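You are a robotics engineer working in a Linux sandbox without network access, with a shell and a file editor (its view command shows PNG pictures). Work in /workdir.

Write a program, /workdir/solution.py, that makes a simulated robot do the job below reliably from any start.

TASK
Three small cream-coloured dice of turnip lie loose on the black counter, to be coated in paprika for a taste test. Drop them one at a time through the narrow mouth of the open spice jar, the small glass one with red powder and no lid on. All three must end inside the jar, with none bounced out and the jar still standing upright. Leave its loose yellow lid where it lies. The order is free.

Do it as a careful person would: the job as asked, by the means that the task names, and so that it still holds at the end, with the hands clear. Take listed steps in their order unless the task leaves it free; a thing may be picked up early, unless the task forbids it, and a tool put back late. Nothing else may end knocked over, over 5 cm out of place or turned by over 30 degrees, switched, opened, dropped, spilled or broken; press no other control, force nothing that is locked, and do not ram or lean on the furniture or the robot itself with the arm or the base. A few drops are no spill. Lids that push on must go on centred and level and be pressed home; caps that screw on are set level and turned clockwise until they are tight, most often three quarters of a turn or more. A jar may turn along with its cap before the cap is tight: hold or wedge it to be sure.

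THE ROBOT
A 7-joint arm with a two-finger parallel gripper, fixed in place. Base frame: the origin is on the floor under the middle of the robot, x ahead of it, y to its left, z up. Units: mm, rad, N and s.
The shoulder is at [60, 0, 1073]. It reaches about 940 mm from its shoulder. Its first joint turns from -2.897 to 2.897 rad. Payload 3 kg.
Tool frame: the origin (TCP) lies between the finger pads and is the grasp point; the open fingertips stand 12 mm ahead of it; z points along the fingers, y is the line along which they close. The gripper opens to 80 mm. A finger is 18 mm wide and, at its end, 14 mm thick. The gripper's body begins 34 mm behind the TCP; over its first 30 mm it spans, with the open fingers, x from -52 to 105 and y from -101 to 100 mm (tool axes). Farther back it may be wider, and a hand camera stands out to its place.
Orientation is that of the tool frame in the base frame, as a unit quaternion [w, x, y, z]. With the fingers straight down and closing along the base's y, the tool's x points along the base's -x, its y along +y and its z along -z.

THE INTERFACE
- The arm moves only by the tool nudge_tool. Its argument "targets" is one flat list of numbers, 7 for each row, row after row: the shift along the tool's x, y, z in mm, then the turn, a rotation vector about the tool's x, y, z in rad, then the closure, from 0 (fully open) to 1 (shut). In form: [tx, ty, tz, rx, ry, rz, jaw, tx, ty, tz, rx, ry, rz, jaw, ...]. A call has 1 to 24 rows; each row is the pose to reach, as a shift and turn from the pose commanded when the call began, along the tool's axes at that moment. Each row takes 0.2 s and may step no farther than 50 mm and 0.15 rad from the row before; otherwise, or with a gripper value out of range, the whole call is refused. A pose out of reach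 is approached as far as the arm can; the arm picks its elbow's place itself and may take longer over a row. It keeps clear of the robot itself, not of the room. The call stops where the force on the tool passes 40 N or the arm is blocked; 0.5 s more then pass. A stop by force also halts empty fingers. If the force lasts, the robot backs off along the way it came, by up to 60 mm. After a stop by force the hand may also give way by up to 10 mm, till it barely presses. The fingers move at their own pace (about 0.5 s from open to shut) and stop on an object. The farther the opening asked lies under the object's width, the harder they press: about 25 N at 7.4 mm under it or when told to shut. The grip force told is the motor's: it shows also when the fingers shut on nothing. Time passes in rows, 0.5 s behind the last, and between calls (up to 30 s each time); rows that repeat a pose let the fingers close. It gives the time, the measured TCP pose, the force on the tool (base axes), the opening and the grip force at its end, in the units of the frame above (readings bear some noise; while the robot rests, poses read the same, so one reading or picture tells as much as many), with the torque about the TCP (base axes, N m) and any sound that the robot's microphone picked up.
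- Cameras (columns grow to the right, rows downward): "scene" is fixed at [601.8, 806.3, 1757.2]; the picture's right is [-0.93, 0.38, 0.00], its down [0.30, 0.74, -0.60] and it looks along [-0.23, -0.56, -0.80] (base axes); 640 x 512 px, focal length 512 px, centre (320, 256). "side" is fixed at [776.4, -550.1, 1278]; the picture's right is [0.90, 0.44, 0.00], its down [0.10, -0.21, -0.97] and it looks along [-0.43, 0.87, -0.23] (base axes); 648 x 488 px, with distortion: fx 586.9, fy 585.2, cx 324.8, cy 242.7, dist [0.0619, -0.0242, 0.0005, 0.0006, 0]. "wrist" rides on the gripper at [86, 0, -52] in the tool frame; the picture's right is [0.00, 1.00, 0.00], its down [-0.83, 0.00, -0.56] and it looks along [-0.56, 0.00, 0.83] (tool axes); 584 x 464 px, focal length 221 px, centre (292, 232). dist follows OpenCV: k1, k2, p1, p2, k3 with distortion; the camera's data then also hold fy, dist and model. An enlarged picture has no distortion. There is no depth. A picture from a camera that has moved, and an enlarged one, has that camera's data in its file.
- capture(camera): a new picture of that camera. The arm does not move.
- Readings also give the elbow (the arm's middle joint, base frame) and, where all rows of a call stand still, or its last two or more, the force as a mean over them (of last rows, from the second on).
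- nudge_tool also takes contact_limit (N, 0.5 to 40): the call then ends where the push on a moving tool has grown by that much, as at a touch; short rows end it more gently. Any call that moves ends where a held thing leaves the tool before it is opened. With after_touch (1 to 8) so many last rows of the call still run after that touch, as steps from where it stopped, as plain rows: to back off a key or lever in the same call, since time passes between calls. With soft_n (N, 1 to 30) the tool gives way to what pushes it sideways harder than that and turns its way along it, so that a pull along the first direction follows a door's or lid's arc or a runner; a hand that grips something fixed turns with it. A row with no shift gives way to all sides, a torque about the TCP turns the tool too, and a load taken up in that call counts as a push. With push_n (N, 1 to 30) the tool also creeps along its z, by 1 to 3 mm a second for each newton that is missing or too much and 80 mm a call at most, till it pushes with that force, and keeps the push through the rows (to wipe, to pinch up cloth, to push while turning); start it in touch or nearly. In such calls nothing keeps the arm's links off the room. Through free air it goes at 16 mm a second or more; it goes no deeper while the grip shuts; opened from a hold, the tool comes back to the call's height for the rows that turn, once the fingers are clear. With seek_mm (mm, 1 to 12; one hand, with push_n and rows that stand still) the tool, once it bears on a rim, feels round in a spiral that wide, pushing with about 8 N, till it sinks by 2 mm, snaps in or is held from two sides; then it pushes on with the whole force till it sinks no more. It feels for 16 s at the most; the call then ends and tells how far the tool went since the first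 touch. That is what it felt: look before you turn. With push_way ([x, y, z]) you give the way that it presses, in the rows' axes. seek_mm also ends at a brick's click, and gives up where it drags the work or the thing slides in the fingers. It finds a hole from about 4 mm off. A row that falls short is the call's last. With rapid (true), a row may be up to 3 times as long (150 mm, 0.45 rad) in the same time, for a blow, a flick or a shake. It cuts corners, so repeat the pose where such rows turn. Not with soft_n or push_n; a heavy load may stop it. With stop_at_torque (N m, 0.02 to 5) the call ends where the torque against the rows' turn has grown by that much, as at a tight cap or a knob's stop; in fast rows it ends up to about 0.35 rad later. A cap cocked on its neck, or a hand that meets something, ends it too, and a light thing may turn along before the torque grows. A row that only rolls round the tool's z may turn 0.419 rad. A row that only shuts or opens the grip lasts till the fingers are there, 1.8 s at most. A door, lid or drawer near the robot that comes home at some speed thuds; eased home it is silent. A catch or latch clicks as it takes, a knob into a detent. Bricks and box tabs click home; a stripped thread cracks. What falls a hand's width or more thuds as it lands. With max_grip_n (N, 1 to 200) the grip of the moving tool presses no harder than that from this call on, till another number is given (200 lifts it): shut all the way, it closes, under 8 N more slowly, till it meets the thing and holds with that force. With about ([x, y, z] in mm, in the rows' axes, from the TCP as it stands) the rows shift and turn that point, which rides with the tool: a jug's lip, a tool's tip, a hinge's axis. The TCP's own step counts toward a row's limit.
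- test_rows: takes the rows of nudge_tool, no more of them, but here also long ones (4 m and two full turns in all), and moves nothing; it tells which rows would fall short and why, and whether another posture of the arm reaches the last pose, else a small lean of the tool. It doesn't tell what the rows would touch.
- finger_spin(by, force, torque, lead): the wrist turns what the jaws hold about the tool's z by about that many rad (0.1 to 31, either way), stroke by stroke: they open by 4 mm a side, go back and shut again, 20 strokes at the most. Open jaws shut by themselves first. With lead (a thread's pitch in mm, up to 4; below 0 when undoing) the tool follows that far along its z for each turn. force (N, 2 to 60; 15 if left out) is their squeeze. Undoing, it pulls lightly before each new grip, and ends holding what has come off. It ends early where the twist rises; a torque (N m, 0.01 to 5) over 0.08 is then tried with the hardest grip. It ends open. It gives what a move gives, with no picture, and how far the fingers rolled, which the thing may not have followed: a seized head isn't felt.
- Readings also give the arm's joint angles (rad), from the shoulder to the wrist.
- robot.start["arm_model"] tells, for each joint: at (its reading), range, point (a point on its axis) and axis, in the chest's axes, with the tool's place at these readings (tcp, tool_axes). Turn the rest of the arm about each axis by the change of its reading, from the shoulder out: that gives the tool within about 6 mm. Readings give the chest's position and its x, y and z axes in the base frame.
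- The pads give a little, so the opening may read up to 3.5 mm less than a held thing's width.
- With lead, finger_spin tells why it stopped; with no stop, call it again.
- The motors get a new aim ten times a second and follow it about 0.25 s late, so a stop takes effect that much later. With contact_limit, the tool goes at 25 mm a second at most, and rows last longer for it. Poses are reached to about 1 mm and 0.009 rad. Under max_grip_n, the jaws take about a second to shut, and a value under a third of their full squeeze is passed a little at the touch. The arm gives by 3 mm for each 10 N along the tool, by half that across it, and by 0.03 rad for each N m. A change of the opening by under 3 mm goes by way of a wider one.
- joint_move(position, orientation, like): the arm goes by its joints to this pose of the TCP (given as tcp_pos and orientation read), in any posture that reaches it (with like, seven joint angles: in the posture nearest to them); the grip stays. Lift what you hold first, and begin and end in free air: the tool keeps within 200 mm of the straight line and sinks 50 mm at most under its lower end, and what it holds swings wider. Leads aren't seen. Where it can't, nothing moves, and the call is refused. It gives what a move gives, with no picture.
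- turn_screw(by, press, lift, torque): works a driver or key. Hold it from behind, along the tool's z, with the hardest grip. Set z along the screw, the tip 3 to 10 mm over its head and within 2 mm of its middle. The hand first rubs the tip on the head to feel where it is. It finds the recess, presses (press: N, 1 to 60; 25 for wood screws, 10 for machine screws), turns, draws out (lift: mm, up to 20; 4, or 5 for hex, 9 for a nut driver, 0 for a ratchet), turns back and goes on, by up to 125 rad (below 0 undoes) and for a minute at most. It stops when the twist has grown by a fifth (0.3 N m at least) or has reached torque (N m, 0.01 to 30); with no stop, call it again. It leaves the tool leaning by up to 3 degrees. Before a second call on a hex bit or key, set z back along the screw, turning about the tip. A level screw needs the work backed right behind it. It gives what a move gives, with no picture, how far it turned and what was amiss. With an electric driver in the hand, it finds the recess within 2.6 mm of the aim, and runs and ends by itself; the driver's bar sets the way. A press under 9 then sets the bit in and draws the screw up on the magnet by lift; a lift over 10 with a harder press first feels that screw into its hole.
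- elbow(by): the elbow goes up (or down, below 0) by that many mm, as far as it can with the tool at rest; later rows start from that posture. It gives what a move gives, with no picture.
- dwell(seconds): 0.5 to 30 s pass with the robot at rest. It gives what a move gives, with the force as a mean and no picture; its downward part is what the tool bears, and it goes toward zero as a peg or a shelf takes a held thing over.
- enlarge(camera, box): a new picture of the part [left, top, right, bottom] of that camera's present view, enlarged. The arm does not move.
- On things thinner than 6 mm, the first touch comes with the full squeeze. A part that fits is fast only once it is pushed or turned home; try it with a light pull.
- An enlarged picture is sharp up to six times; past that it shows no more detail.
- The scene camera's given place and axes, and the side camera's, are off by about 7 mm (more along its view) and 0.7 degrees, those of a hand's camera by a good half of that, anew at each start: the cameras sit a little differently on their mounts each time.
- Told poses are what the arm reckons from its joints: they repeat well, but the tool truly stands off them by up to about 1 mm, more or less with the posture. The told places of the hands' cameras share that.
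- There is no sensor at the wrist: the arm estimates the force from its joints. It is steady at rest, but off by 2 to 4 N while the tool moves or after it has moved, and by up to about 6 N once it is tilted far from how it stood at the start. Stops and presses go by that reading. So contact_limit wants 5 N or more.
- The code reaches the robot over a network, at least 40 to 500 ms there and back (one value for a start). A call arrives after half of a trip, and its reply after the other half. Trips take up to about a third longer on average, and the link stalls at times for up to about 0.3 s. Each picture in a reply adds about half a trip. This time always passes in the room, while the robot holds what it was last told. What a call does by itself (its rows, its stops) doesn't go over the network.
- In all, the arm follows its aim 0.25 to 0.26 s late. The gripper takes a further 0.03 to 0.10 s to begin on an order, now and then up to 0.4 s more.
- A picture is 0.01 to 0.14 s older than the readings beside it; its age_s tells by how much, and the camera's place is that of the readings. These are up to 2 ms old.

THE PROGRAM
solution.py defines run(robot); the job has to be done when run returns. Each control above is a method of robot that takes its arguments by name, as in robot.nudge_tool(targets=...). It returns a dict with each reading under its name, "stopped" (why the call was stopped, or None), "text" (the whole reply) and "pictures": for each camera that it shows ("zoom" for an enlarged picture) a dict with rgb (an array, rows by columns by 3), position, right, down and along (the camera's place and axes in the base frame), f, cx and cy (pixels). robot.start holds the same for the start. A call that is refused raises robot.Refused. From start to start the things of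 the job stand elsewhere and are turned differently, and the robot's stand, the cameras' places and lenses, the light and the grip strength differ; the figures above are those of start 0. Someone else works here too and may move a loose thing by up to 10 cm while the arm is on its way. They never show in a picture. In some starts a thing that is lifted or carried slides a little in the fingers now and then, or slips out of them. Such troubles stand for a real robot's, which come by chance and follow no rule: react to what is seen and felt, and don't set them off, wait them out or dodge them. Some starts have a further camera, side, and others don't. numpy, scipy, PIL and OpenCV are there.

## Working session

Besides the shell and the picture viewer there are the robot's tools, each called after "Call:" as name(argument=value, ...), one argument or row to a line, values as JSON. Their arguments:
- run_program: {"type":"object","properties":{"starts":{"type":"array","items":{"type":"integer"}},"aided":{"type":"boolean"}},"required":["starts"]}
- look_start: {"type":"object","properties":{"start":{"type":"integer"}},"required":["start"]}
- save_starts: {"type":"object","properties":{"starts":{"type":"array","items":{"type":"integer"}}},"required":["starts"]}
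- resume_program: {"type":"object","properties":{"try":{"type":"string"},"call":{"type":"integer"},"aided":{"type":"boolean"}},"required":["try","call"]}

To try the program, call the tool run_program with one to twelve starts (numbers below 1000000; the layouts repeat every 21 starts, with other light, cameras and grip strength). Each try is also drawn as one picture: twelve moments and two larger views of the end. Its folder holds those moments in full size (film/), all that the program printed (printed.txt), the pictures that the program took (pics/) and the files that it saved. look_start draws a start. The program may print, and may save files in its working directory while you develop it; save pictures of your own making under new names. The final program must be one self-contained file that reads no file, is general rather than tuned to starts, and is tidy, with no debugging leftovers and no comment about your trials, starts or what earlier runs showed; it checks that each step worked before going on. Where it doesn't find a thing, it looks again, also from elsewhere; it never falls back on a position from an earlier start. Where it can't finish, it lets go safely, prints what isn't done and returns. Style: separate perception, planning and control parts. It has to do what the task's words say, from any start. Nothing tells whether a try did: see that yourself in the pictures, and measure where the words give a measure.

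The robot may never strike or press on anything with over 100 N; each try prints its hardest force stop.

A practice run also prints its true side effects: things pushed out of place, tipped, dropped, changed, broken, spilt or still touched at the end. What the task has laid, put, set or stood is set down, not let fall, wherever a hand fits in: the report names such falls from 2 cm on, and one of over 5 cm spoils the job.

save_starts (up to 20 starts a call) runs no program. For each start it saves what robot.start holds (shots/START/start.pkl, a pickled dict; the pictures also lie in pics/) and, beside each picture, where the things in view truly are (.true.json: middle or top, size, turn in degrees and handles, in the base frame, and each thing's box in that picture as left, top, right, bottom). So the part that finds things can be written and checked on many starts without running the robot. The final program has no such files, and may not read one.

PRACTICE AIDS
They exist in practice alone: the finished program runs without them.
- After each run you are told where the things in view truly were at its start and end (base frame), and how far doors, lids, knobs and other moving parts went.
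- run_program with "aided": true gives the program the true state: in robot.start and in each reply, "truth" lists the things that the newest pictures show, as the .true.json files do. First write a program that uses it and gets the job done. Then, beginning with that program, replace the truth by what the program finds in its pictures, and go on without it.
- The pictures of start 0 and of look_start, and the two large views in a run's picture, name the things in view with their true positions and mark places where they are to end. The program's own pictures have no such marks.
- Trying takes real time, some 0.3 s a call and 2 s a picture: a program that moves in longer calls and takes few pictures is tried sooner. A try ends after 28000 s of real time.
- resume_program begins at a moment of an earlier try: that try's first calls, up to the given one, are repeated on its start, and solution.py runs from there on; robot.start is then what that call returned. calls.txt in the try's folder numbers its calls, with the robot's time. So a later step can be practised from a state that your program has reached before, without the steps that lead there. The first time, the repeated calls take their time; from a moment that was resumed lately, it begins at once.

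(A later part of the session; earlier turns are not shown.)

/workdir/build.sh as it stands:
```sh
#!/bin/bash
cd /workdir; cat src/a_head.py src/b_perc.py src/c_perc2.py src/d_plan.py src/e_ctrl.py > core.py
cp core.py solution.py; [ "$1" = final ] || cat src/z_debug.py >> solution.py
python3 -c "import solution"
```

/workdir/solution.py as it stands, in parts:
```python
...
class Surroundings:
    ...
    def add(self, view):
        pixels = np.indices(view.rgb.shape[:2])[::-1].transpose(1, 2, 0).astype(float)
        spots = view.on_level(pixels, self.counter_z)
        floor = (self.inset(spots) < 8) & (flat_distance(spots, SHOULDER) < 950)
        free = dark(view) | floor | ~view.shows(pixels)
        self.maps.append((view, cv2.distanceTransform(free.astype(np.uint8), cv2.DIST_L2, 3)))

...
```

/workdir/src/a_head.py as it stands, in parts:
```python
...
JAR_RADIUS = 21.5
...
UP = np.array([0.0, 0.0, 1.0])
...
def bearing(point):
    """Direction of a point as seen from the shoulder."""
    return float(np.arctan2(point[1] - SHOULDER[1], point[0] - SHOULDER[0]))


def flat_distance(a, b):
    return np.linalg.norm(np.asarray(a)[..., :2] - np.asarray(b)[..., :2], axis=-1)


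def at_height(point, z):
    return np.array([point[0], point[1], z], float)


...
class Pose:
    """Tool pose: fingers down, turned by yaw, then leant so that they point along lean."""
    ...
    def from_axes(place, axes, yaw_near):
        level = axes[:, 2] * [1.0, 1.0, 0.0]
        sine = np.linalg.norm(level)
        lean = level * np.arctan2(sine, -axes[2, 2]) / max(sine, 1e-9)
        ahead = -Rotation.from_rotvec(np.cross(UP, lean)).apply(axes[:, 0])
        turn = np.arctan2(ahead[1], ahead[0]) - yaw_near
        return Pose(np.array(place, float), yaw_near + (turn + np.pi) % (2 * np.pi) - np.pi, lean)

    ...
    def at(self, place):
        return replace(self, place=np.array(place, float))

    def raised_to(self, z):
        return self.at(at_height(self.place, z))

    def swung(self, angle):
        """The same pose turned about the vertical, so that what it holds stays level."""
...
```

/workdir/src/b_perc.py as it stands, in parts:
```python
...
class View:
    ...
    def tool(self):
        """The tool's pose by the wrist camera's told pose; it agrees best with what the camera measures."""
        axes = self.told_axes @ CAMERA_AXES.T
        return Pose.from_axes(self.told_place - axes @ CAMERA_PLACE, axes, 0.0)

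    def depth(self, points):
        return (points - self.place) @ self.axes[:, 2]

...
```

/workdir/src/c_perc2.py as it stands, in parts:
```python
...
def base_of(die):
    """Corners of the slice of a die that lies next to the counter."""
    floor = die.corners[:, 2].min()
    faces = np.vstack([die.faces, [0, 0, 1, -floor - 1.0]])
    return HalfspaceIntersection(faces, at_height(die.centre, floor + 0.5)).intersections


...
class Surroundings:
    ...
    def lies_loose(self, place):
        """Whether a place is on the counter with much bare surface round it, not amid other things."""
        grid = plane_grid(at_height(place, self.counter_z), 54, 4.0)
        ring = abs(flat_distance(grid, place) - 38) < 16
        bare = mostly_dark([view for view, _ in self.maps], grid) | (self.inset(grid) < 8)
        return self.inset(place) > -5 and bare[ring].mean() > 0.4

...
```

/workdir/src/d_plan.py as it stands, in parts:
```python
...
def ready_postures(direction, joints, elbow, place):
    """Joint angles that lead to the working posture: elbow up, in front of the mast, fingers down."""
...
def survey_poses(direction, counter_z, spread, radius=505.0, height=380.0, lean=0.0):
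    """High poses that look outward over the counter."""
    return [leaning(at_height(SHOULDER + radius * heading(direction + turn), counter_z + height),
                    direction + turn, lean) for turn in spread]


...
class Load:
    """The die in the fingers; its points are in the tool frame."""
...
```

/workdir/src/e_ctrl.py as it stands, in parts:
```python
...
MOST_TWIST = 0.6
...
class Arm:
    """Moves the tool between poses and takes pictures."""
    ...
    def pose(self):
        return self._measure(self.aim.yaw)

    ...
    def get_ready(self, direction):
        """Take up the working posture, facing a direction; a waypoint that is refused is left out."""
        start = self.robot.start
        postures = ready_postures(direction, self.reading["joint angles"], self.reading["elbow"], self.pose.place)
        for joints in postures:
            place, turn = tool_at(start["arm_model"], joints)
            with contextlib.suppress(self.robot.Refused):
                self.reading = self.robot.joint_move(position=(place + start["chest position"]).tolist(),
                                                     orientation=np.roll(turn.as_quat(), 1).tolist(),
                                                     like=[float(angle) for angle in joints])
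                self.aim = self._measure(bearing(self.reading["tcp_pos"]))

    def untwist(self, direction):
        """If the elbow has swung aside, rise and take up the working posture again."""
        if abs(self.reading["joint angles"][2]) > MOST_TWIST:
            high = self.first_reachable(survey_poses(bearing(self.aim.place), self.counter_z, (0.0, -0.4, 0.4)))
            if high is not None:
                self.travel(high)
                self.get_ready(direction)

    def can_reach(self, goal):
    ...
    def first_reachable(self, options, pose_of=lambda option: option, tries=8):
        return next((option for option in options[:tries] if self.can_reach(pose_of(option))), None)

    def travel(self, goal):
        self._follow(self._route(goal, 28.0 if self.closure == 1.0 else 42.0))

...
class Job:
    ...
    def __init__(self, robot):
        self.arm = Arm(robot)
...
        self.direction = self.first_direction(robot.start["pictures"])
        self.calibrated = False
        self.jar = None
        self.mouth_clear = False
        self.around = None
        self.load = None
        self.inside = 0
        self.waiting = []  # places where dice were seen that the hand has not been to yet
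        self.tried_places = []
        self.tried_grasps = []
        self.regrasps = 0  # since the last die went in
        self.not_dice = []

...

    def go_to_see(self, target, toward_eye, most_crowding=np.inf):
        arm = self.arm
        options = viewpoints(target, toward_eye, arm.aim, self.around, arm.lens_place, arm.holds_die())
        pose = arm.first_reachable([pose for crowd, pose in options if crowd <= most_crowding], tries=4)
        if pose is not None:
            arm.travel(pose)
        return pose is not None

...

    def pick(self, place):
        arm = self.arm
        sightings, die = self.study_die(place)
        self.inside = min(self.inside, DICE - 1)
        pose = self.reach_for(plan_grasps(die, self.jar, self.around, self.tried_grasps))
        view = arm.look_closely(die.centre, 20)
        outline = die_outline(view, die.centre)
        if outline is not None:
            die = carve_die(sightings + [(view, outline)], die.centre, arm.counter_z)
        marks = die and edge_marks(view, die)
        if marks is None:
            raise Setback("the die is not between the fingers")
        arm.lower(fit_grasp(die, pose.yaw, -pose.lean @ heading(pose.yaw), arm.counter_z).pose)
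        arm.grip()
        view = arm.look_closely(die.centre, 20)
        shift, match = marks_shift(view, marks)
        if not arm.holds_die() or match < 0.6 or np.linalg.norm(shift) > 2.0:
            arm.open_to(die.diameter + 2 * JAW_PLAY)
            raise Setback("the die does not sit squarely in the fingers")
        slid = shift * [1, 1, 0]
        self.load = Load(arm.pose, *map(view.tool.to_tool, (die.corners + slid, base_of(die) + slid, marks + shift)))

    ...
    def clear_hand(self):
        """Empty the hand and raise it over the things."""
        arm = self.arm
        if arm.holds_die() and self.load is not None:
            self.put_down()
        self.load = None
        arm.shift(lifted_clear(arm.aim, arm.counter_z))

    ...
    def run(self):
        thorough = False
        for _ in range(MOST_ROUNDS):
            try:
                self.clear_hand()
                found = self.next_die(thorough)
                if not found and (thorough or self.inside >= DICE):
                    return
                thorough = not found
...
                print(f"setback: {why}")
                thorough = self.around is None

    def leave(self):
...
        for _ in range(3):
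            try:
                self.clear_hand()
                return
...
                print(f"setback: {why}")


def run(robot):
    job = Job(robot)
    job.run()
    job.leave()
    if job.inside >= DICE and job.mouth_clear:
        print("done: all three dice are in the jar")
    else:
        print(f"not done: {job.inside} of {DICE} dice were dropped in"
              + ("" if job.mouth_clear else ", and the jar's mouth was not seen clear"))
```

```bash
cd /workdir && python3 - <<'E'
p='src/e_ctrl.py'; s=open(p).read()
s=s.replace('''        self.arm = Arm(robot)
        self.direction''','''        self.arm = Arm(robot)
        self.setbacks = (Setback, robot.Refused, QhullError)
        self.direction''')
s=s.replace('''            except Setback as why:
                print(f"setback: {why}")
                thorough''','''            except self.setbacks as why:
                print(f"setback: {why}")
                thorough''')
s=s.replace('''    def leave(self):
        for _ in range(3):
            try:
                return self.clear_hand()
            except Setback as why:
                print(f"setback: {why}")
''','''    def leave(self):
        """End with the hand empty and clear of the things."""
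        for _ in range(3):
            try:
                self.clear_hand()
                return
            except self.setbacks as why:
                print(f"setback: {why}")
''')
s=s.replace('''    try:
        job.run()
    except robot.Refused as why:
        print(f"the robot refused a call: {why}")
    job.leave()
''','''    job.run()
    job.leave()
''')
open(p,'w').write(s)
E
./build.sh final; python3 -m pyflakes solution.py 2>&1 | head -5
python3 - <<'E'
import ast,re
s=open('/workdir/solution.py').read(); t=ast.parse(s)
names=set()
for n in ast.walk(t):
    if isinstance(n,(ast.FunctionDef,ast.ClassDef)): names.add(n.name)
    elif isinstance(n,ast.Name): names.add(n.id)
    elif isinstance(n,ast.Attribute) and isinstance(n.ctx,ast.Store): names.add(n.attr)
    elif isinstance(n,ast.alias): names.add((n.asname or n.name))
    elif isinstance(n,ast.arg): names.add(n.arg)
print('once:',[n for n in sorted(names) if len(re.findall(r'\b'+re.escape(n)+r'\b',s))<2])
for i,l in enumerate(s.splitlines(),1):
    if len(l)>108: print(i,len(l),l.strip())
print(len(s.splitlines()))
E
```

```text
python3.13: No module named pyflakes
once: ['Exception', 'raised_to', 'reversed']
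344 109 weight = (radius > 10) * (radius < 22) * np.minimum(strength, 8) / (1 + (miss / tolerance) ** 2) ** 2
562 111 shifts = np.arange(-0.8, 2.5, 0.05)[:, None, None] * inward / np.linalg.norm(inward, axis=1, keepdims=True)
717 109 return np.vstack([line + 90 * np.sin(a) * side - 75 * np.cos(a) * UP for a in np.linspace(-1.5, 1.5, 9)])
884 110 """Grasps, the best first, that keep the hand off jar, counter and clutter and differ from tried poses."""
946 112 """Shift a pose till the die, and its base most of all, is centred in the mouth, fingertips just over it."""
1019 110 return Pose.from_axes(self.reading["tcp_pos"], Rotation.from_quat([x, y, z, w]).as_matrix(), yaw_near)
1067 114 postures = ready_postures(direction, self.reading["joint angles"], self.reading["elbow"], self.pose.place)
1079 112 high = self.first_reachable(survey_poses(bearing(self.aim.place), self.counter_z, (0.0, -0.4, 0.4)))
1141 113 reach = np.clip(half * view.focal * np.linalg.norm(point - view.place) / view.depth(point) ** 2, 38, 200)
1221 112 return refuted < 2 and flat_distance(place, self.jar) > JAR_RADIUS + 6 and self.around.lies_loose(place)
1332 117 self.load = Load(arm.pose, *map(view.tool.to_tool, (die.corners + slid, base_of(die) + slid, marks + shift)))
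1483
```

```bash
cd /workdir && python3 - <<'E'
def sub(p,*pairs):
    s=open(p).read()
    for a,b in pairs:
        assert s.count(a)==1,(p,a,s.count(a)); s=s.replace(a,b)
    open(p,'w').write(s)
sub('src/a_head.py',('''    def raised_to(self, z):
        return self.at(at_height(self.place, z))

''',''))
sub('src/b_perc.py',('''        weight = (radius > 10) * (radius < 22) * np.minimum(strength, 8) / (1 + (miss / tolerance) ** 2) ** 2
''','''        on_rings = (radius > 10) & (radius < 22)
        weight = on_rings * np.minimum(strength, 8) / (1 + (miss / tolerance) ** 2) ** 2
'''))
sub('src/c_perc2.py',('''    shifts = np.arange(-0.8, 2.5, 0.05)[:, None, None] * inward / np.linalg.norm(inward, axis=1, keepdims=True)
''','''    inward /= np.linalg.norm(inward, axis=1, keepdims=True)
    shifts = np.arange(-0.8, 2.5, 0.05)[:, None, None] * inward
'''))
sub('src/d_plan.py',('''    return np.vstack([line + 90 * np.sin(a) * side - 75 * np.cos(a) * UP for a in np.linspace(-1.5, 1.5, 9)])
''','''    return np.vstack([line + 90 * np.sin(angle) * side - 75 * np.cos(angle) * UP
                      for angle in np.linspace(-1.5, 1.5, 9)])
'''),
('Grasps, the best first, that keep the hand off jar, counter and clutter and differ from tried poses.','Grasps, the best first, that keep off jar, counter and clutter and differ from tried poses.'),
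('Shift a pose till the die, and its base most of all, is centred in the mouth, fingertips just over it.','Shift a pose till the die, its base most of all, is centred and the fingertips are at the rim.'))
sub('src/e_ctrl.py',('''        return Pose.from_axes(self.reading["tcp_pos"], Rotation.from_quat([x, y, z, w]).as_matrix(), yaw_near)
''','''        axes = Rotation.from_quat([x, y, z, w]).as_matrix()
        return Pose.from_axes(self.reading["tcp_pos"], axes, yaw_near)
'''),
('''        start = self.robot.start
        postures = ready_postures(direction, self.reading["joint angles"], self.reading["elbow"], self.pose.place)
        for joints in postures:
''','''        start, now = self.robot.start, self.reading
        for joints in ready_postures(direction, now["joint angles"], now["elbow"], self.pose.place):
'''),
('''        if abs(self.reading["joint angles"][2]) > MOST_TWIST:
            high = self.first_reachable(survey_poses(bearing(self.aim.place), self.counter_z, (0.0, -0.4, 0.4)))
            if high is not None:
                self.travel(high)
                self.get_ready(direction)
''','''        if abs(self.reading["joint angles"][2]) <= MOST_TWIST:
            return
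        high = self.first_reachable(survey_poses(bearing(self.aim.place), self.counter_z, (0.0, -0.4, 0.4)))
        if high is not None:
            self.travel(high)
            self.get_ready(direction)
'''),
('''        reach = np.clip(half * view.focal * np.linalg.norm(point - view.place) / view.depth(point) ** 2, 38, 200)
''','''        pixels_per_mm = view.focal * np.linalg.norm(point - view.place) / view.depth(point) ** 2
        reach = np.clip(half * pixels_per_mm, 38, 200)
'''),
('''        return refuted < 2 and flat_distance(place, self.jar) > JAR_RADIUS + 6 and self.around.lies_loose(place)
''','''        off_the_jar = flat_distance(place, self.jar) > JAR_RADIUS + 6
        return refuted < 2 and off_the_jar and self.around.lies_loose(place)
'''),
('''        self.load = Load(arm.pose, *map(view.tool.to_tool, (die.corners + slid, base_of(die) + slid, marks + shift)))
''','''        held = (die.corners + slid, base_of(die) + slid, marks + shift)
        self.load = Load(arm.pose, *map(view.tool.to_tool, held))
'''),
('''    def pick(self, place):
        arm''','''    def pick(self, place):
        """Grip the die near a place, and note how it sits in the fingers."""
        arm'''),
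('''    def go_to_see(self, target, toward_eye, most_crowding=np.inf):
''','''    def go_to_see(self, target, toward_eye, most_crowding=np.inf):
        """Bring the camera onto a line of sight; returns whether a pose for that is in reach."""
'''))
E
./build.sh final; grep -n -i -E "debug|pickle|open\(|truth|start ?[0-9]|trial|run [0-9]" solution.py; sed -n '/^class Job/,$p' solution.py | sed -n '60,100p'; cp solution.py /workdir/final_candidate.py; md5sum solution.py
```

```text
495:    trials = plane_grid(at_height(guess, counter_z + 6), 12, 2.0).reshape(-1, 3)
496:    inner = trials[(trials @ faces[:, :3].T + faces[:, 3]).max(1).argmin()]
            poses += survey_poses(self.direction, arm.counter_z, wider, 560.0, 300.0, 0.25)
        views = self.views_from(poses)
        self.locate_jar(views)
        if not self.calibrated:
            views += self.views_from(calibration_poses(self.jar))
            self.calibrate(views)
        if thorough or self.inside >= DICE:
            views += self.views_from(circling_poses(self.jar))
        self.around = Surroundings(views, self.jar)
        places = [place for place in find_dice(views, arm.counter_z) if self.could_be_die(place)]
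        return places + [old for old in self.waiting if all(flat_distance(old, new) > 20 for new in places)]

    def could_be_die(self, place):
        refuted = sum(flat_distance(place, other) < 12 for other in self.not_dice)
        off_the_jar = flat_distance(place, self.jar) > JAR_RADIUS + 6
        return refuted < 2 and off_the_jar and self.around.lies_loose(place)

    def calibrate(self, views):
        found = calibrate(views, SHOULDER + 570 * heading(self.direction))
        if found is None:
            raise Setback("the wrist camera could not be calibrated")
        self.arm.mount_error, self.arm.counter_z = found
        self.calibrated = True
        self.jar = at_height(self.jar, self.arm.counter_z)

    def go_to_see(self, target, toward_eye, most_crowding=np.inf):
        """Bring the camera onto a line of sight; returns whether a pose for that is in reach."""
        arm = self.arm
        options = viewpoints(target, toward_eye, arm.aim, self.around, arm.lens_place, arm.holds_die())
        pose = arm.first_reachable([pose for crowd, pose in options if crowd <= most_crowding], tries=4)
        if pose is not None:
            arm.travel(pose)
        return pose is not None

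    def measure_jar(self):
        """Look down the jar's neck till the camera is over its axis; returns a die lodged there, if any."""
        self.mouth_clear = False
        for _ in range(4):
            rim = self.jar + JAR_HEIGHT * UP
            if not self.go_to_see(rim, UP):
                raise Setback("the jar is out of reach")
ce0f54363ffe5ac310f4e455937e5fd5  solution.py
```

Call:
run_program(
  starts=[321,322,324,327,329,330,331,332,333,334,335],
)

```text
start 321: the program ran to its end; ended at 280 s after 203 calls; force stops 0; side effects: none; picture: runs/034_start321/film.png
truly, at the start (base frame, mm): turnip chunk middle [83.0, 531.0, 918.0], turned -144.0 degrees; paprika jar middle [189.0, 599.0, 960.0], turned -26.0 degrees; turnip chunk middle [149.0, 504.0, 917.0], turned 18.0 degrees; turnip chunk middle [321.0, 279.0, 918.0], turned -81.0 degrees; lid middle [339.0, 481.0, 919.0], turned -45.0 degrees
truly, at the end (base frame, mm): turnip chunk middle [188.0, 599.0, 922.0], turned -111.0 degrees; paprika jar middle [189.0, 599.0, 960.0], turned -26.0 degrees; turnip chunk middle [181.0, 606.0, 936.0], turned 48.0 degrees; turnip chunk middle [196.0, 593.0, 935.0], turned -76.0 degrees; lid middle [339.0, 481.0, 919.0], turned -45.0 degrees; onion slice middle [364.0, 869.0, 937.0], turned -113.0 degrees; top utensil unit drawer middle [178.0, 748.0, 789.0], slid to 0.0 (shut 0.0, open 475.0); onion slice middle [382.0, 866.0, 937.0], turned -103.0 degrees; onion slice middle [405.0, 859.0, 938.0], turned -83.0 degrees; onion slice middle [346.0, 908.0, 943.0], turned -174.0 degrees; onion slice middle [363.0, 892.0, 933.0], turned -123.0 degrees; front right knob middle [77.0, 926.0, 930.0], turned to 0.0 degrees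 (shut 0.0, open 240.0); spoon rest middle [516.0, 637.0, 924.0], turned 48.0 degrees; onion slice middle [341.0, 934.0, 945.0], turned 156.0 degrees; onion slice middle [433.0, 879.0, 941.0], turned -41.0 degrees; steel bowl middle [397.0, 917.0, 949.0], turned -45.0 degrees
truly, parts that move: top utensil unit drawer slides from 0 (shut) to 475 (open) mm: 0 at the start, 0 to 0 on the way, 0 at the end; front right knob turns from 0 (shut) to 240 (open) degrees: 0 at the start, 0 to 0 on the way, 0 at the end; oven temperature dial turns from 0 (shut) to 260 (open) degrees: 0 at the start, 0 to 0 on the way, 0 at the end; back right knob turns from 0 (shut) to 240 (open) degrees: 0 at the start, 0 to 0 on the way, 0 at the end; second utensil unit drawer slides from 0 (shut) to 475 (open) mm: 0 at the start, 0 to 0 on the way, 0 at the end; store cupboard door turns from 0 (shut) to 108 (open) degrees: 0 at the start, 0 to 0 on the way, 0 at the end
1 of 3 dice are in the jar
2 of 3 dice are in the jar
3 of 3 dice are in the jar
done: all three dice are in the jar

start 322: the program ran to its end; ended at 381 s after 288 calls; force stops 0; side effects: none; picture: runs/034_start322/film.png
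truly, at the start (base frame, mm): turnip chunk middle [179.0, 754.0, 918.0], turned -66.0 degrees; paprika jar middle [275.0, 508.0, 960.0], turned 168.0 degrees; turnip chunk middle [104.0, 826.0, 917.0], turned 155.0 degrees; turnip chunk middle [512.0, 482.0, 918.0], turned -109.0 degrees; lid middle [445.0, 445.0, 919.0], turned -45.0 degrees
truly, at the end (base frame, mm): turnip chunk middle [285.0, 507.0, 935.0], turned -91.0 degrees; paprika jar middle [275.0, 508.0, 960.0], turned 168.0 degrees; turnip chunk middle [270.0, 509.0, 921.0], turned 17.0 degrees; turnip chunk middle [267.0, 513.0, 942.0], turned 115.0 degrees; lid middle [445.0, 445.0, 919.0], turned -45.0 degrees; top utensil unit drawer middle [284.0, 713.0, 789.0], slid to 0.0 (shut 0.0, open 475.0); onion slice middle [471.0, 833.0, 937.0], turned -113.0 degrees; spoon rest middle [622.0, 601.0, 924.0], turned 48.0 degrees; onion slice middle [489.0, 830.0, 937.0], turned -103.0 degrees; onion slice middle [511.0, 824.0, 938.0], turned -83.0 degrees
truly, parts that move: top utensil unit drawer slides from 0 (shut) to 475 (open) mm: 0 at the start, 0 to 0 on the way, 0 at the end; front right knob turns from 0 (shut) to 240 (open) degrees: 0 at the start, 0 to 0 on the way, 0 at the end; back right knob turns from 0 (shut) to 240 (open) degrees: 0 at the start, 0 to 0 on the way, 0 at the end; oven temperature dial turns from 0 (shut) to 260 (open) degrees: 0 at the start, 0 to 0 on the way, 0 at the end; warming knob turns from 0 (shut) to 240 (open) degrees: 0 at the start, 0 to 0 on the way, 0 at the end
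setback: stopped in row 3: the held thing left the tool; the commanded pose is now the measured one
1 of 3 dice are in the jar
2 of 3 dice are in the jar
setback: stopped in row 10: the held thing left the tool; the commanded pose is now the measured one
3 of 3 dice are in the jar
done: all three dice are in the jar

start 324: the program ran to its end; ended at 305 s after 201 calls; force stops 0; side effects: none; picture: runs/034_start324/film.png
truly, at the start (base frame, mm): turnip chunk middle [109.0, 825.0, 918.0], turned -37.0 degrees; paprika jar middle [233.0, 431.0, 960.0], turned 77.0 degrees; turnip chunk middle [167.0, 588.0, 917.0], turned 130.0 degrees; turnip chunk middle [262.0, 659.0, 918.0], turned -8.0 degrees; lid middle [410.0, 410.0, 919.0], turned -45.0 degrees
truly, at the end (base frame, mm): turnip chunk middle [228.0, 434.0, 947.0], turned -38.0 degrees; paprika jar middle [233.0, 431.0, 960.0], turned 77.0 degrees; turnip chunk middle [231.0, 432.0, 921.0], turned 121.0 degrees; turnip chunk middle [237.0, 420.0, 937.0], turned -56.0 degrees; lid middle [410.0, 410.0, 919.0], turned -45.0 degrees
truly, parts that move: top utensil unit drawer slides from 0 (shut) to 475 (open) mm: 0 at the start, 0 to 0 on the way, 0 at the end; front right knob turns from 0 (shut) to 240 (open) degrees: 0 at the start, 0 to 0 on the way, 0 at the end; back right knob turns from 0 (shut) to 240 (open) degrees: 0 at the start, 0 to 0 on the way, 0 at the end; oven temperature dial turns from 0 (shut) to 260 (open) degrees: 0 at the start, 0 to 0 on the way, 0 at the end; warming knob turns from 0 (shut) to 240 (open) degrees: 0 at the start, 0 to 0 on the way, 0 at the end
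1 of 3 dice are in the jar
2 of 3 dice are in the jar
3 of 3 dice are in the jar
done: all three dice are in the jar

start 327: the program ran to its end; ended at 263 s after 203 calls; force stops 0; side effects: none; picture: runs/034_start327/film.png
truly, at the start (base frame, mm): turnip chunk middle [125.0, 805.0, 918.0], turned 25.0 degrees; paprika jar middle [218.0, 569.0, 960.0], turned 74.0 degrees; turnip chunk middle [293.0, 546.0, 917.0], turned 113.0 degrees; turnip chunk middle [355.0, 499.0, 918.0], turned -35.0 degrees
truly, at the end (base frame, mm): turnip chunk middle [213.0, 566.0, 948.0], turned 22.0 degrees; paprika jar middle [218.0, 569.0, 960.0], turned 74.0 degrees; turnip chunk middle [216.0, 563.0, 934.0], turned 110.0 degrees; turnip chunk middle [215.0, 565.0, 922.0], turned -60.0 degrees; lid middle [410.0, 481.0, 919.0], turned -45.0 degrees; top utensil unit drawer middle [249.0, 748.0, 789.0], slid to 0.0 (shut 0.0, open 475.0); front right knob middle [148.0, 926.0, 930.0], turned to 0.0 degrees (shut 0.0, open 240.0); onion slice middle [435.0, 869.0, 937.0], turned -113.0 degrees; onion slice middle [417.0, 908.0, 943.0], turned -174.0 degrees; onion slice middle [434.0, 892.0, 933.0], turned -123.0 degrees
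truly, parts that move: top utensil unit drawer slides from 0 (shut) to 475 (open) mm: 0 at the start, 0 to 0 on the way, 0 at the end; front right knob turns from 0 (shut) to 240 (open) degrees: 0 at the start, 0 to 0 on the way, 0 at the end; oven temperature dial turns from 0 (shut) to 260 (open) degrees: 0 at the start, 0 to 0 on the way, 0 at the end; second utensil unit drawer slides from 0 (shut) to 475 (open) mm: 0 at the start, 0 to 0 on the way, 0 at the end; back right knob turns from 0 (shut) to 240 (open) degrees: 0 at the start, 0 to 0 on the way, 0 at the end; warming knob turns from 0 (shut) to 240 (open) degrees: 0 at the start, 0 to 0 on the way, 0 at the end
1 of 3 dice are in the jar
2 of 3 dice are in the jar
3 of 3 dice are in the jar
done: all three dice are in the jar

start 329: the program ran to its end; ended at 293 s after 199 calls; force stops 0; side effects: none; picture: runs/034_start329/film.png
truly, at the start (base frame, mm): turnip chunk middle [113.0, 586.0, 918.0], turned -17.0 degrees; paprika jar middle [309.0, 549.0, 960.0], turned 65.0 degrees; turnip chunk middle [271.0, 718.0, 917.0], turned -131.0 degrees; turnip chunk middle [203.0, 492.0, 918.0], turned -105.0 degrees
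truly, at the end (base frame, mm): turnip chunk middle [306.0, 546.0, 934.0], turned -9.0 degrees; paprika jar middle [309.0, 549.0, 960.0], turned 66.0 degrees; turnip chunk middle [313.0, 558.0, 944.0], turned -47.0 degrees; turnip chunk middle [309.0, 548.0, 922.0], turned -82.0 degrees; lid middle [410.0, 481.0, 919.0], turned -45.0 degrees; spoon rest middle [587.0, 636.0, 924.0], turned 48.0 degrees; lamb piece middle [639.0, 499.0, 932.0], turned -75.0 degrees; lamb piece middle [650.0, 550.0, 930.0], turned -135.0 degrees; top utensil unit drawer middle [249.0, 748.0, 789.0], slid to 0.0 (shut 0.0, open 475.0); lamb piece middle [671.0, 496.0, 952.0], turned -43.0 degrees; lamb piece middle [684.0, 545.0, 958.0], turned -164.0 degrees; lamb piece middle [675.0, 462.0, 933.0], turned -15.0 degrees; lamb piece middle [690.0, 511.0, 932.0], turned 73.0 degrees; wooden spoon middle [576.0, 767.0, 915.0], turned 51.0 degrees; side plate middle [689.0, 513.0, 920.0], turned -45.0 degrees
truly, parts that move: top utensil unit drawer slides from 0 (shut) to 475 (open) mm: 0 at the start, 0 to 0 on the way, 0 at the end; front right knob turns from 0 (shut) to 240 (open) degrees: 0 at the start, 0 to 0 on the way, 0 at the end; back right knob turns from 0 (shut) to 240 (open) degrees: 0 at the start, 0 to 0 on the way, 0 at the end; oven temperature dial turns from 0 (shut) to 260 (open) degrees: 0 at the start, 0 to 0 on the way, 0 at the end; second utensil unit drawer slides from 0 (shut) to 475 (open) mm: 0 at the start, 0 to 0 on the way, 0 at the end
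1 of 3 dice are in the jar
2 of 3 dice are in the jar
3 of 3 dice are in the jar
done: all three dice are in the jar

start 330: the program ran to its end; ended at 349 s after 260 calls; force stops 0; side effects: none; picture: runs/034_start330/film.png
truly, at the start (base frame, mm): turnip chunk middle [126.0, 677.0, 918.0], turned -21.0 degrees; paprika jar middle [147.0, 530.0, 960.0], turned -83.0 degrees; turnip chunk middle [2.0, 827.0, 917.0], turned -71.0 degrees; turnip chunk middle [292.0, 624.0, 918.0], turned 155.0 degrees
truly, at the end (base frame, mm): turnip chunk middle [145.0, 531.0, 922.0], turned -105.0 degrees; paprika jar middle [147.0, 530.0, 960.0], turned -83.0 degrees; turnip chunk middle [153.0, 530.0, 950.0], turned -96.0 degrees; turnip chunk middle [144.0, 528.0, 938.0], turned -168.0 degrees; lid middle [375.0, 516.0, 919.0], turned -45.0 degrees; top utensil unit drawer middle [213.0, 783.0, 789.0], slid to 0.0 (shut 0.0, open 475.0)
truly, parts that move: top utensil unit drawer slides from 0 (shut) to 475 (open) mm: 0 at the start, 0 to 0 on the way, 0 at the end; front right knob turns from 0 (shut) to 240 (open) degrees: 0 at the start, 0 to 0 on the way, 0 at the end; back right knob turns from 0 (shut) to 240 (open) degrees: 0 at the start, 0 to 0 on the way, 0 at the end; second utensil unit drawer slides from 0 (shut) to 475 (open) mm: 0 at the start, 0 to 0 on the way, 0 at the end; oven temperature dial turns from 0 (shut) to 260 (open) degrees: 0 at the start, 0 to 0 on the way, 0 at the end; warming knob turns from 0 (shut) to 240 (open) degrees: 0 at the start, 0 to 0 on the way, 0 at the end
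1 of 3 dice are in the jar
2 of 3 dice are in the jar
3 of 3 dice are in the jar
setback: a close look shows no die there
done: all three dice are in the jar

start 331: the program ran to its end; ended at 277 s after 203 calls; force stops 0; side effects: none; picture: runs/034_start331/film.png
truly, at the start (base frame, mm): turnip chunk middle [381.0, 520.0, 918.0], turned 137.0 degrees; paprika jar middle [234.0, 467.0, 960.0], turned -55.0 degrees; turnip chunk middle [299.0, 500.0, 917.0], turned 120.0 degrees; turnip chunk middle [311.0, 405.0, 918.0], turned 22.0 degrees; lamb piece middle [675.0, 392.0, 933.0], turned -15.0 degrees; lamb piece middle [671.0, 425.0, 952.0], turned -43.0 degrees; lid middle [410.0, 410.0, 919.0], turned -45.0 degrees; lamb piece middle [639.0, 428.0, 932.0], turned -75.0 degrees
truly, at the end (base frame, mm): turnip chunk middle [236.0, 466.0, 951.0], turned 135.0 degrees; paprika jar middle [234.0, 467.0, 960.0], turned -55.0 degrees; turnip chunk middle [240.0, 466.0, 933.0], turned 160.0 degrees; turnip chunk middle [236.0, 464.0, 922.0], turned 33.0 degrees; lid middle [410.0, 410.0, 919.0], turned -45.0 degrees; top utensil unit drawer middle [249.0, 677.0, 789.0], slid to 0.0 (shut 0.0, open 475.0); spoon rest middle [587.0, 566.0, 924.0], turned 48.0 degrees
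truly, parts that move: top utensil unit drawer slides from 0 (shut) to 475 (open) mm: 0 at the start, 0 to 0 on the way, 0 at the end; front right knob turns from 0 (shut) to 240 (open) degrees: 0 at the start, 0 to 0 on the way, 0 at the end; second utensil unit drawer slides from 0 (shut) to 475 (open) mm: 0 at the start, 0 to 0 on the way, 0 at the end; back right knob turns from 0 (shut) to 240 (open) degrees: 0 at the start, 0 to 0 on the way, 0 at the end
1 of 3 dice are in the jar
2 of 3 dice are in the jar
3 of 3 dice are in the jar
done: all three dice are in the jar

start 332: the program ran to its end; ended at 252 s after 202 calls; force stops 0; side effects: none; picture: runs/034_start332/film.png
truly, at the start (base frame, mm): turnip chunk middle [362.0, 621.0, 918.0], turned 22.0 degrees; paprika jar middle [257.0, 538.0, 960.0], turned -177.0 degrees; turnip chunk middle [346.0, 482.0, 917.0], turned 17.0 degrees; turnip chunk middle [244.0, 428.0, 918.0], turned 168.0 degrees
truly, at the end (base frame, mm): turnip chunk middle [264.0, 536.0, 942.0], turned 88.0 degrees; paprika jar middle [257.0, 538.0, 960.0], turned -177.0 degrees; turnip chunk middle [250.0, 538.0, 934.0], turned 50.0 degrees; turnip chunk middle [256.0, 532.0, 922.0], turned -105.0 degrees; lid middle [445.0, 445.0, 919.0], turned -45.0 degrees; top utensil unit drawer middle [284.0, 713.0, 789.0], slid to 0.0 (shut 0.0, open 475.0); front right knob middle [184.0, 891.0, 930.0], turned to 0.0 degrees (shut 0.0, open 240.0); onion slice middle [471.0, 833.0, 937.0], turned -113.0 degrees; onion slice middle [452.0, 872.0, 943.0], turned -174.0 degrees; onion slice middle [469.0, 856.0, 933.0], turned -123.0 degrees; onion slice middle [511.0, 824.0, 938.0], turned -83.0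 degrees; onion slice middle [516.0, 825.0, 931.0], turned -86.0 degrees; spoon rest middle [622.0, 601.0, 924.0], turned 48.0 degrees
truly, parts that move: top utensil unit drawer slides from 0 (shut) to 475 (open) mm: 0 at the start, 0 to 0 on the way, 0 at the end; front right knob turns from 0 (shut) to 240 (open) degrees: 0 at the start, 0 to 0 on the way, 0 at the end; oven temperature dial turns from 0 (shut) to 260 (open) degrees: 0 at the start, 0 to 0 on the way, 0 at the end; back right knob turns from 0 (shut) to 240 (open) degrees: 0 at the start, 0 to 0 on the way, 0 at the end; second utensil unit drawer slides from 0 (shut) to 475 (open) mm: 0 at the start, 0 to 0 on the way, 0 at the end
1 of 3 dice are in the jar
2 of 3 dice are in the jar
3 of 3 dice are in the jar
done: all three dice are in the jar

start 333: the program ran to its end; ended at 254 s after 202 calls; force stops 0; side effects: none; picture: runs/034_start333/film.png
truly, at the start (base frame, mm): turnip chunk middle [487.0, 542.0, 918.0], turned -50.0 degrees; paprika jar middle [526.0, 274.0, 960.0], turned 29.0 degrees; turnip chunk middle [614.0, 495.0, 917.0], turned -59.0 degrees; turnip chunk middle [511.0, 95.0, 918.0], turned -154.0 degrees
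truly, at the end (base frame, mm): turnip chunk middle [524.0, 282.0, 935.0], turned -29.0 degrees; paprika jar middle [526.0, 274.0, 960.0], turned 29.0 degrees; turnip chunk middle [525.0, 265.0, 938.0], turned -6.0 degrees; turnip chunk middle [523.0, 268.0, 922.0], turned -147.0 degrees; lid middle [580.0, 50.0, 919.0], turned -90.0 degrees; front right knob middle [710.0, 550.0, 930.0], turned to 0.0 degrees (shut 0.0, open 240.0); onion slice middle [872.0, 306.0, 937.0], turned -158.0 degrees; onion slice middle [883.0, 291.0, 937.0], turned -148.0 degrees; onion slice middle [887.0, 347.0, 943.0], turned 141.0 degrees; onion slice middle [888.0, 323.0, 933.0], turned -168.0 degrees; onion slice middle [885.0, 292.0, 926.0], turned -160.0 degrees; onion slice middle [884.0, 295.0, 921.0], turned -149.0 degrees; onion slice middle [894.0, 271.0, 938.0], turned -128.0 degrees; onion slice middle [888.0, 351.0, 933.0], turned 162.0 degrees; onion slice middle [898.0, 268.0, 931.0], turned -131.0 degrees; onion slice middle [897.0, 321.0, 928.0], turned 175.0 degrees
truly, parts that move: front right knob turns from 0 (shut) to 240 (open) degrees: 0 at the start, 0 to 0 on the way, 0 at the end; back right knob turns from 0 (shut) to 240 (open) degrees: 0 at the start, 0 to 0 on the way, 0 at the end; warming knob turns from 0 (shut) to 240 (open) degrees: 0 at the start, 0 to 0 on the way, 0 at the end; oven temperature dial turns from 0 (shut) to 260 (open) degrees: 0 at the start, 0 to 0 on the way, 0 at the end; top utensil unit drawer slides from 0 (shut) to 475 (open) mm: 0 at the start, 0 to 0 on the way, 0 at the end
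1 of 3 dice are in the jar
2 of 3 dice are in the jar
3 of 3 dice are in the jar
done: all three dice are in the jar

start 334: the program ran to its end; ended at 256 s after 200 calls; force stops 0; side effects: none; picture: runs/034_start334/film.png
truly, at the start (base frame, mm): turnip chunk middle [150.0, 672.0, 918.0], turned 14.0 degrees; paprika jar middle [163.0, 547.0, 960.0], turned 127.0 degrees; turnip chunk middle [51.0, 635.0, 917.0], turned 29.0 degrees; turnip chunk middle [247.0, 441.0, 918.0], turned -55.0 degrees; lid middle [410.0, 481.0, 919.0], turned -45.0 degrees
truly, at the end (base frame, mm): turnip chunk middle [157.0, 554.0, 947.0], turned 33.0 degrees; paprika jar middle [163.0, 547.0, 960.0], turned 127.0 degrees; turnip chunk middle [158.0, 548.0, 921.0], turned -6.0 degrees; turnip chunk middle [169.0, 547.0, 935.0], turned -42.0 degrees; lid middle [410.0, 481.0, 919.0], turned -45.0 degrees; top utensil unit drawer middle [249.0, 748.0, 789.0], slid to 0.0 (shut 0.0, open 475.0)
truly, parts that move: top utensil unit drawer slides from 0 (shut) to 475 (open) mm: 0 at the start, 0 to 0 on the way, 0 at the end; front right knob turns from 0 (shut) to 240 (open) degrees: 0 at the start, 0 to 0 on the way, 0 at the end; oven temperature dial turns from 0 (shut) to 260 (open) degrees: 0 at the start, 0 to 0 on the way, 0 at the end; second utensil unit drawer slides from 0 (shut) to 475 (open) mm: 0 at the start, 0 to 0 on the way, 0 at the end; back right knob turns from 0 (shut) to 240 (open) degrees: 0 at the start, 0 to 0 on the way, 0 at the end
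1 of 3 dice are in the jar
2 of 3 dice are in the jar
3 of 3 dice are in the jar
done: all three dice are in the jar

start 335: the program ran to its end; ended at 270 s after 213 calls; force stops 0; side effects: none; picture: runs/034_start335/film.png
truly, at the start (base frame, mm): turnip chunk middle [523.0, 618.0, 918.0], turned -147.0 degrees; paprika jar middle [600.0, 345.0, 960.0], turned 150.0 degrees; turnip chunk middle [591.0, 522.0, 917.0], turned -63.0 degrees; turnip chunk middle [540.0, 296.0, 918.0], turned 168.0 degrees
truly, at the end (base frame, mm): turnip chunk middle [603.0, 342.0, 945.0], turned 178.0 degrees; paprika jar middle [600.0, 345.0, 960.0], turned 150.0 degrees; turnip chunk middle [594.0, 344.0, 934.0], turned -85.0 degrees; turnip chunk middle [597.0, 347.0, 922.0], turned -128.0 degrees; lid middle [630.0, 100.0, 919.0], turned -90.0 degrees; front right knob middle [760.0, 600.0, 930.0], turned to 0.0 degrees (shut 0.0, open 240.0); top utensil unit drawer middle [705.0, 403.0, 789.0], slid to 0.0 (shut 0.0, open 475.0); onion slice middle [937.0, 397.0, 943.0], turned 141.0 degrees; onion slice middle [944.0, 321.0, 938.0], turned -128.0 degrees; onion slice middle [952.0, 418.0, 945.0], turned 111.0 degrees; onion slice middle [977.0, 315.0, 941.0], turned -86.0 degrees; steel bowl middle [979.0, 368.0, 949.0], turned -90.0 degrees; onion slice middle [975.0, 421.0, 936.0], turned 86.0 degrees; onion slice middle [979.0, 315.0, 928.0], turned -76.0 degrees; spoon rest middle [865.0, 85.0, 924.0], turned 3.0 degrees
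truly, parts that move: top utensil unit drawer slides from 0 (shut) to 475 (open) mm: 0 at the start, 0 to 0 on the way, 0 at the end; front right knob turns from 0 (shut) to 240 (open) degrees: 0 at the start, 0 to 0 on the way, 0 at the end; second utensil unit drawer slides from 0 (shut) to 475 (open) mm: 0 at the start, 0 to 0 on the way, 0 at the end; back right knob turns from 0 (shut) to 240 (open) degrees: 0 at the start, 0 to 0 on the way, 0 at the end; oven temperature dial turns from 0 (shut) to 260 (open) degrees: 0 at the start, 0 to 0 on the way, 0 at the end; warming knob turns from 0 (shut) to 240 (open) degrees: 0 at the start, 0 to 0 on the way, 0 at the end
1 of 3 dice are in the jar
2 of 3 dice are in the jar
3 of 3 dice are in the jar
done: all three dice are in the jar
```

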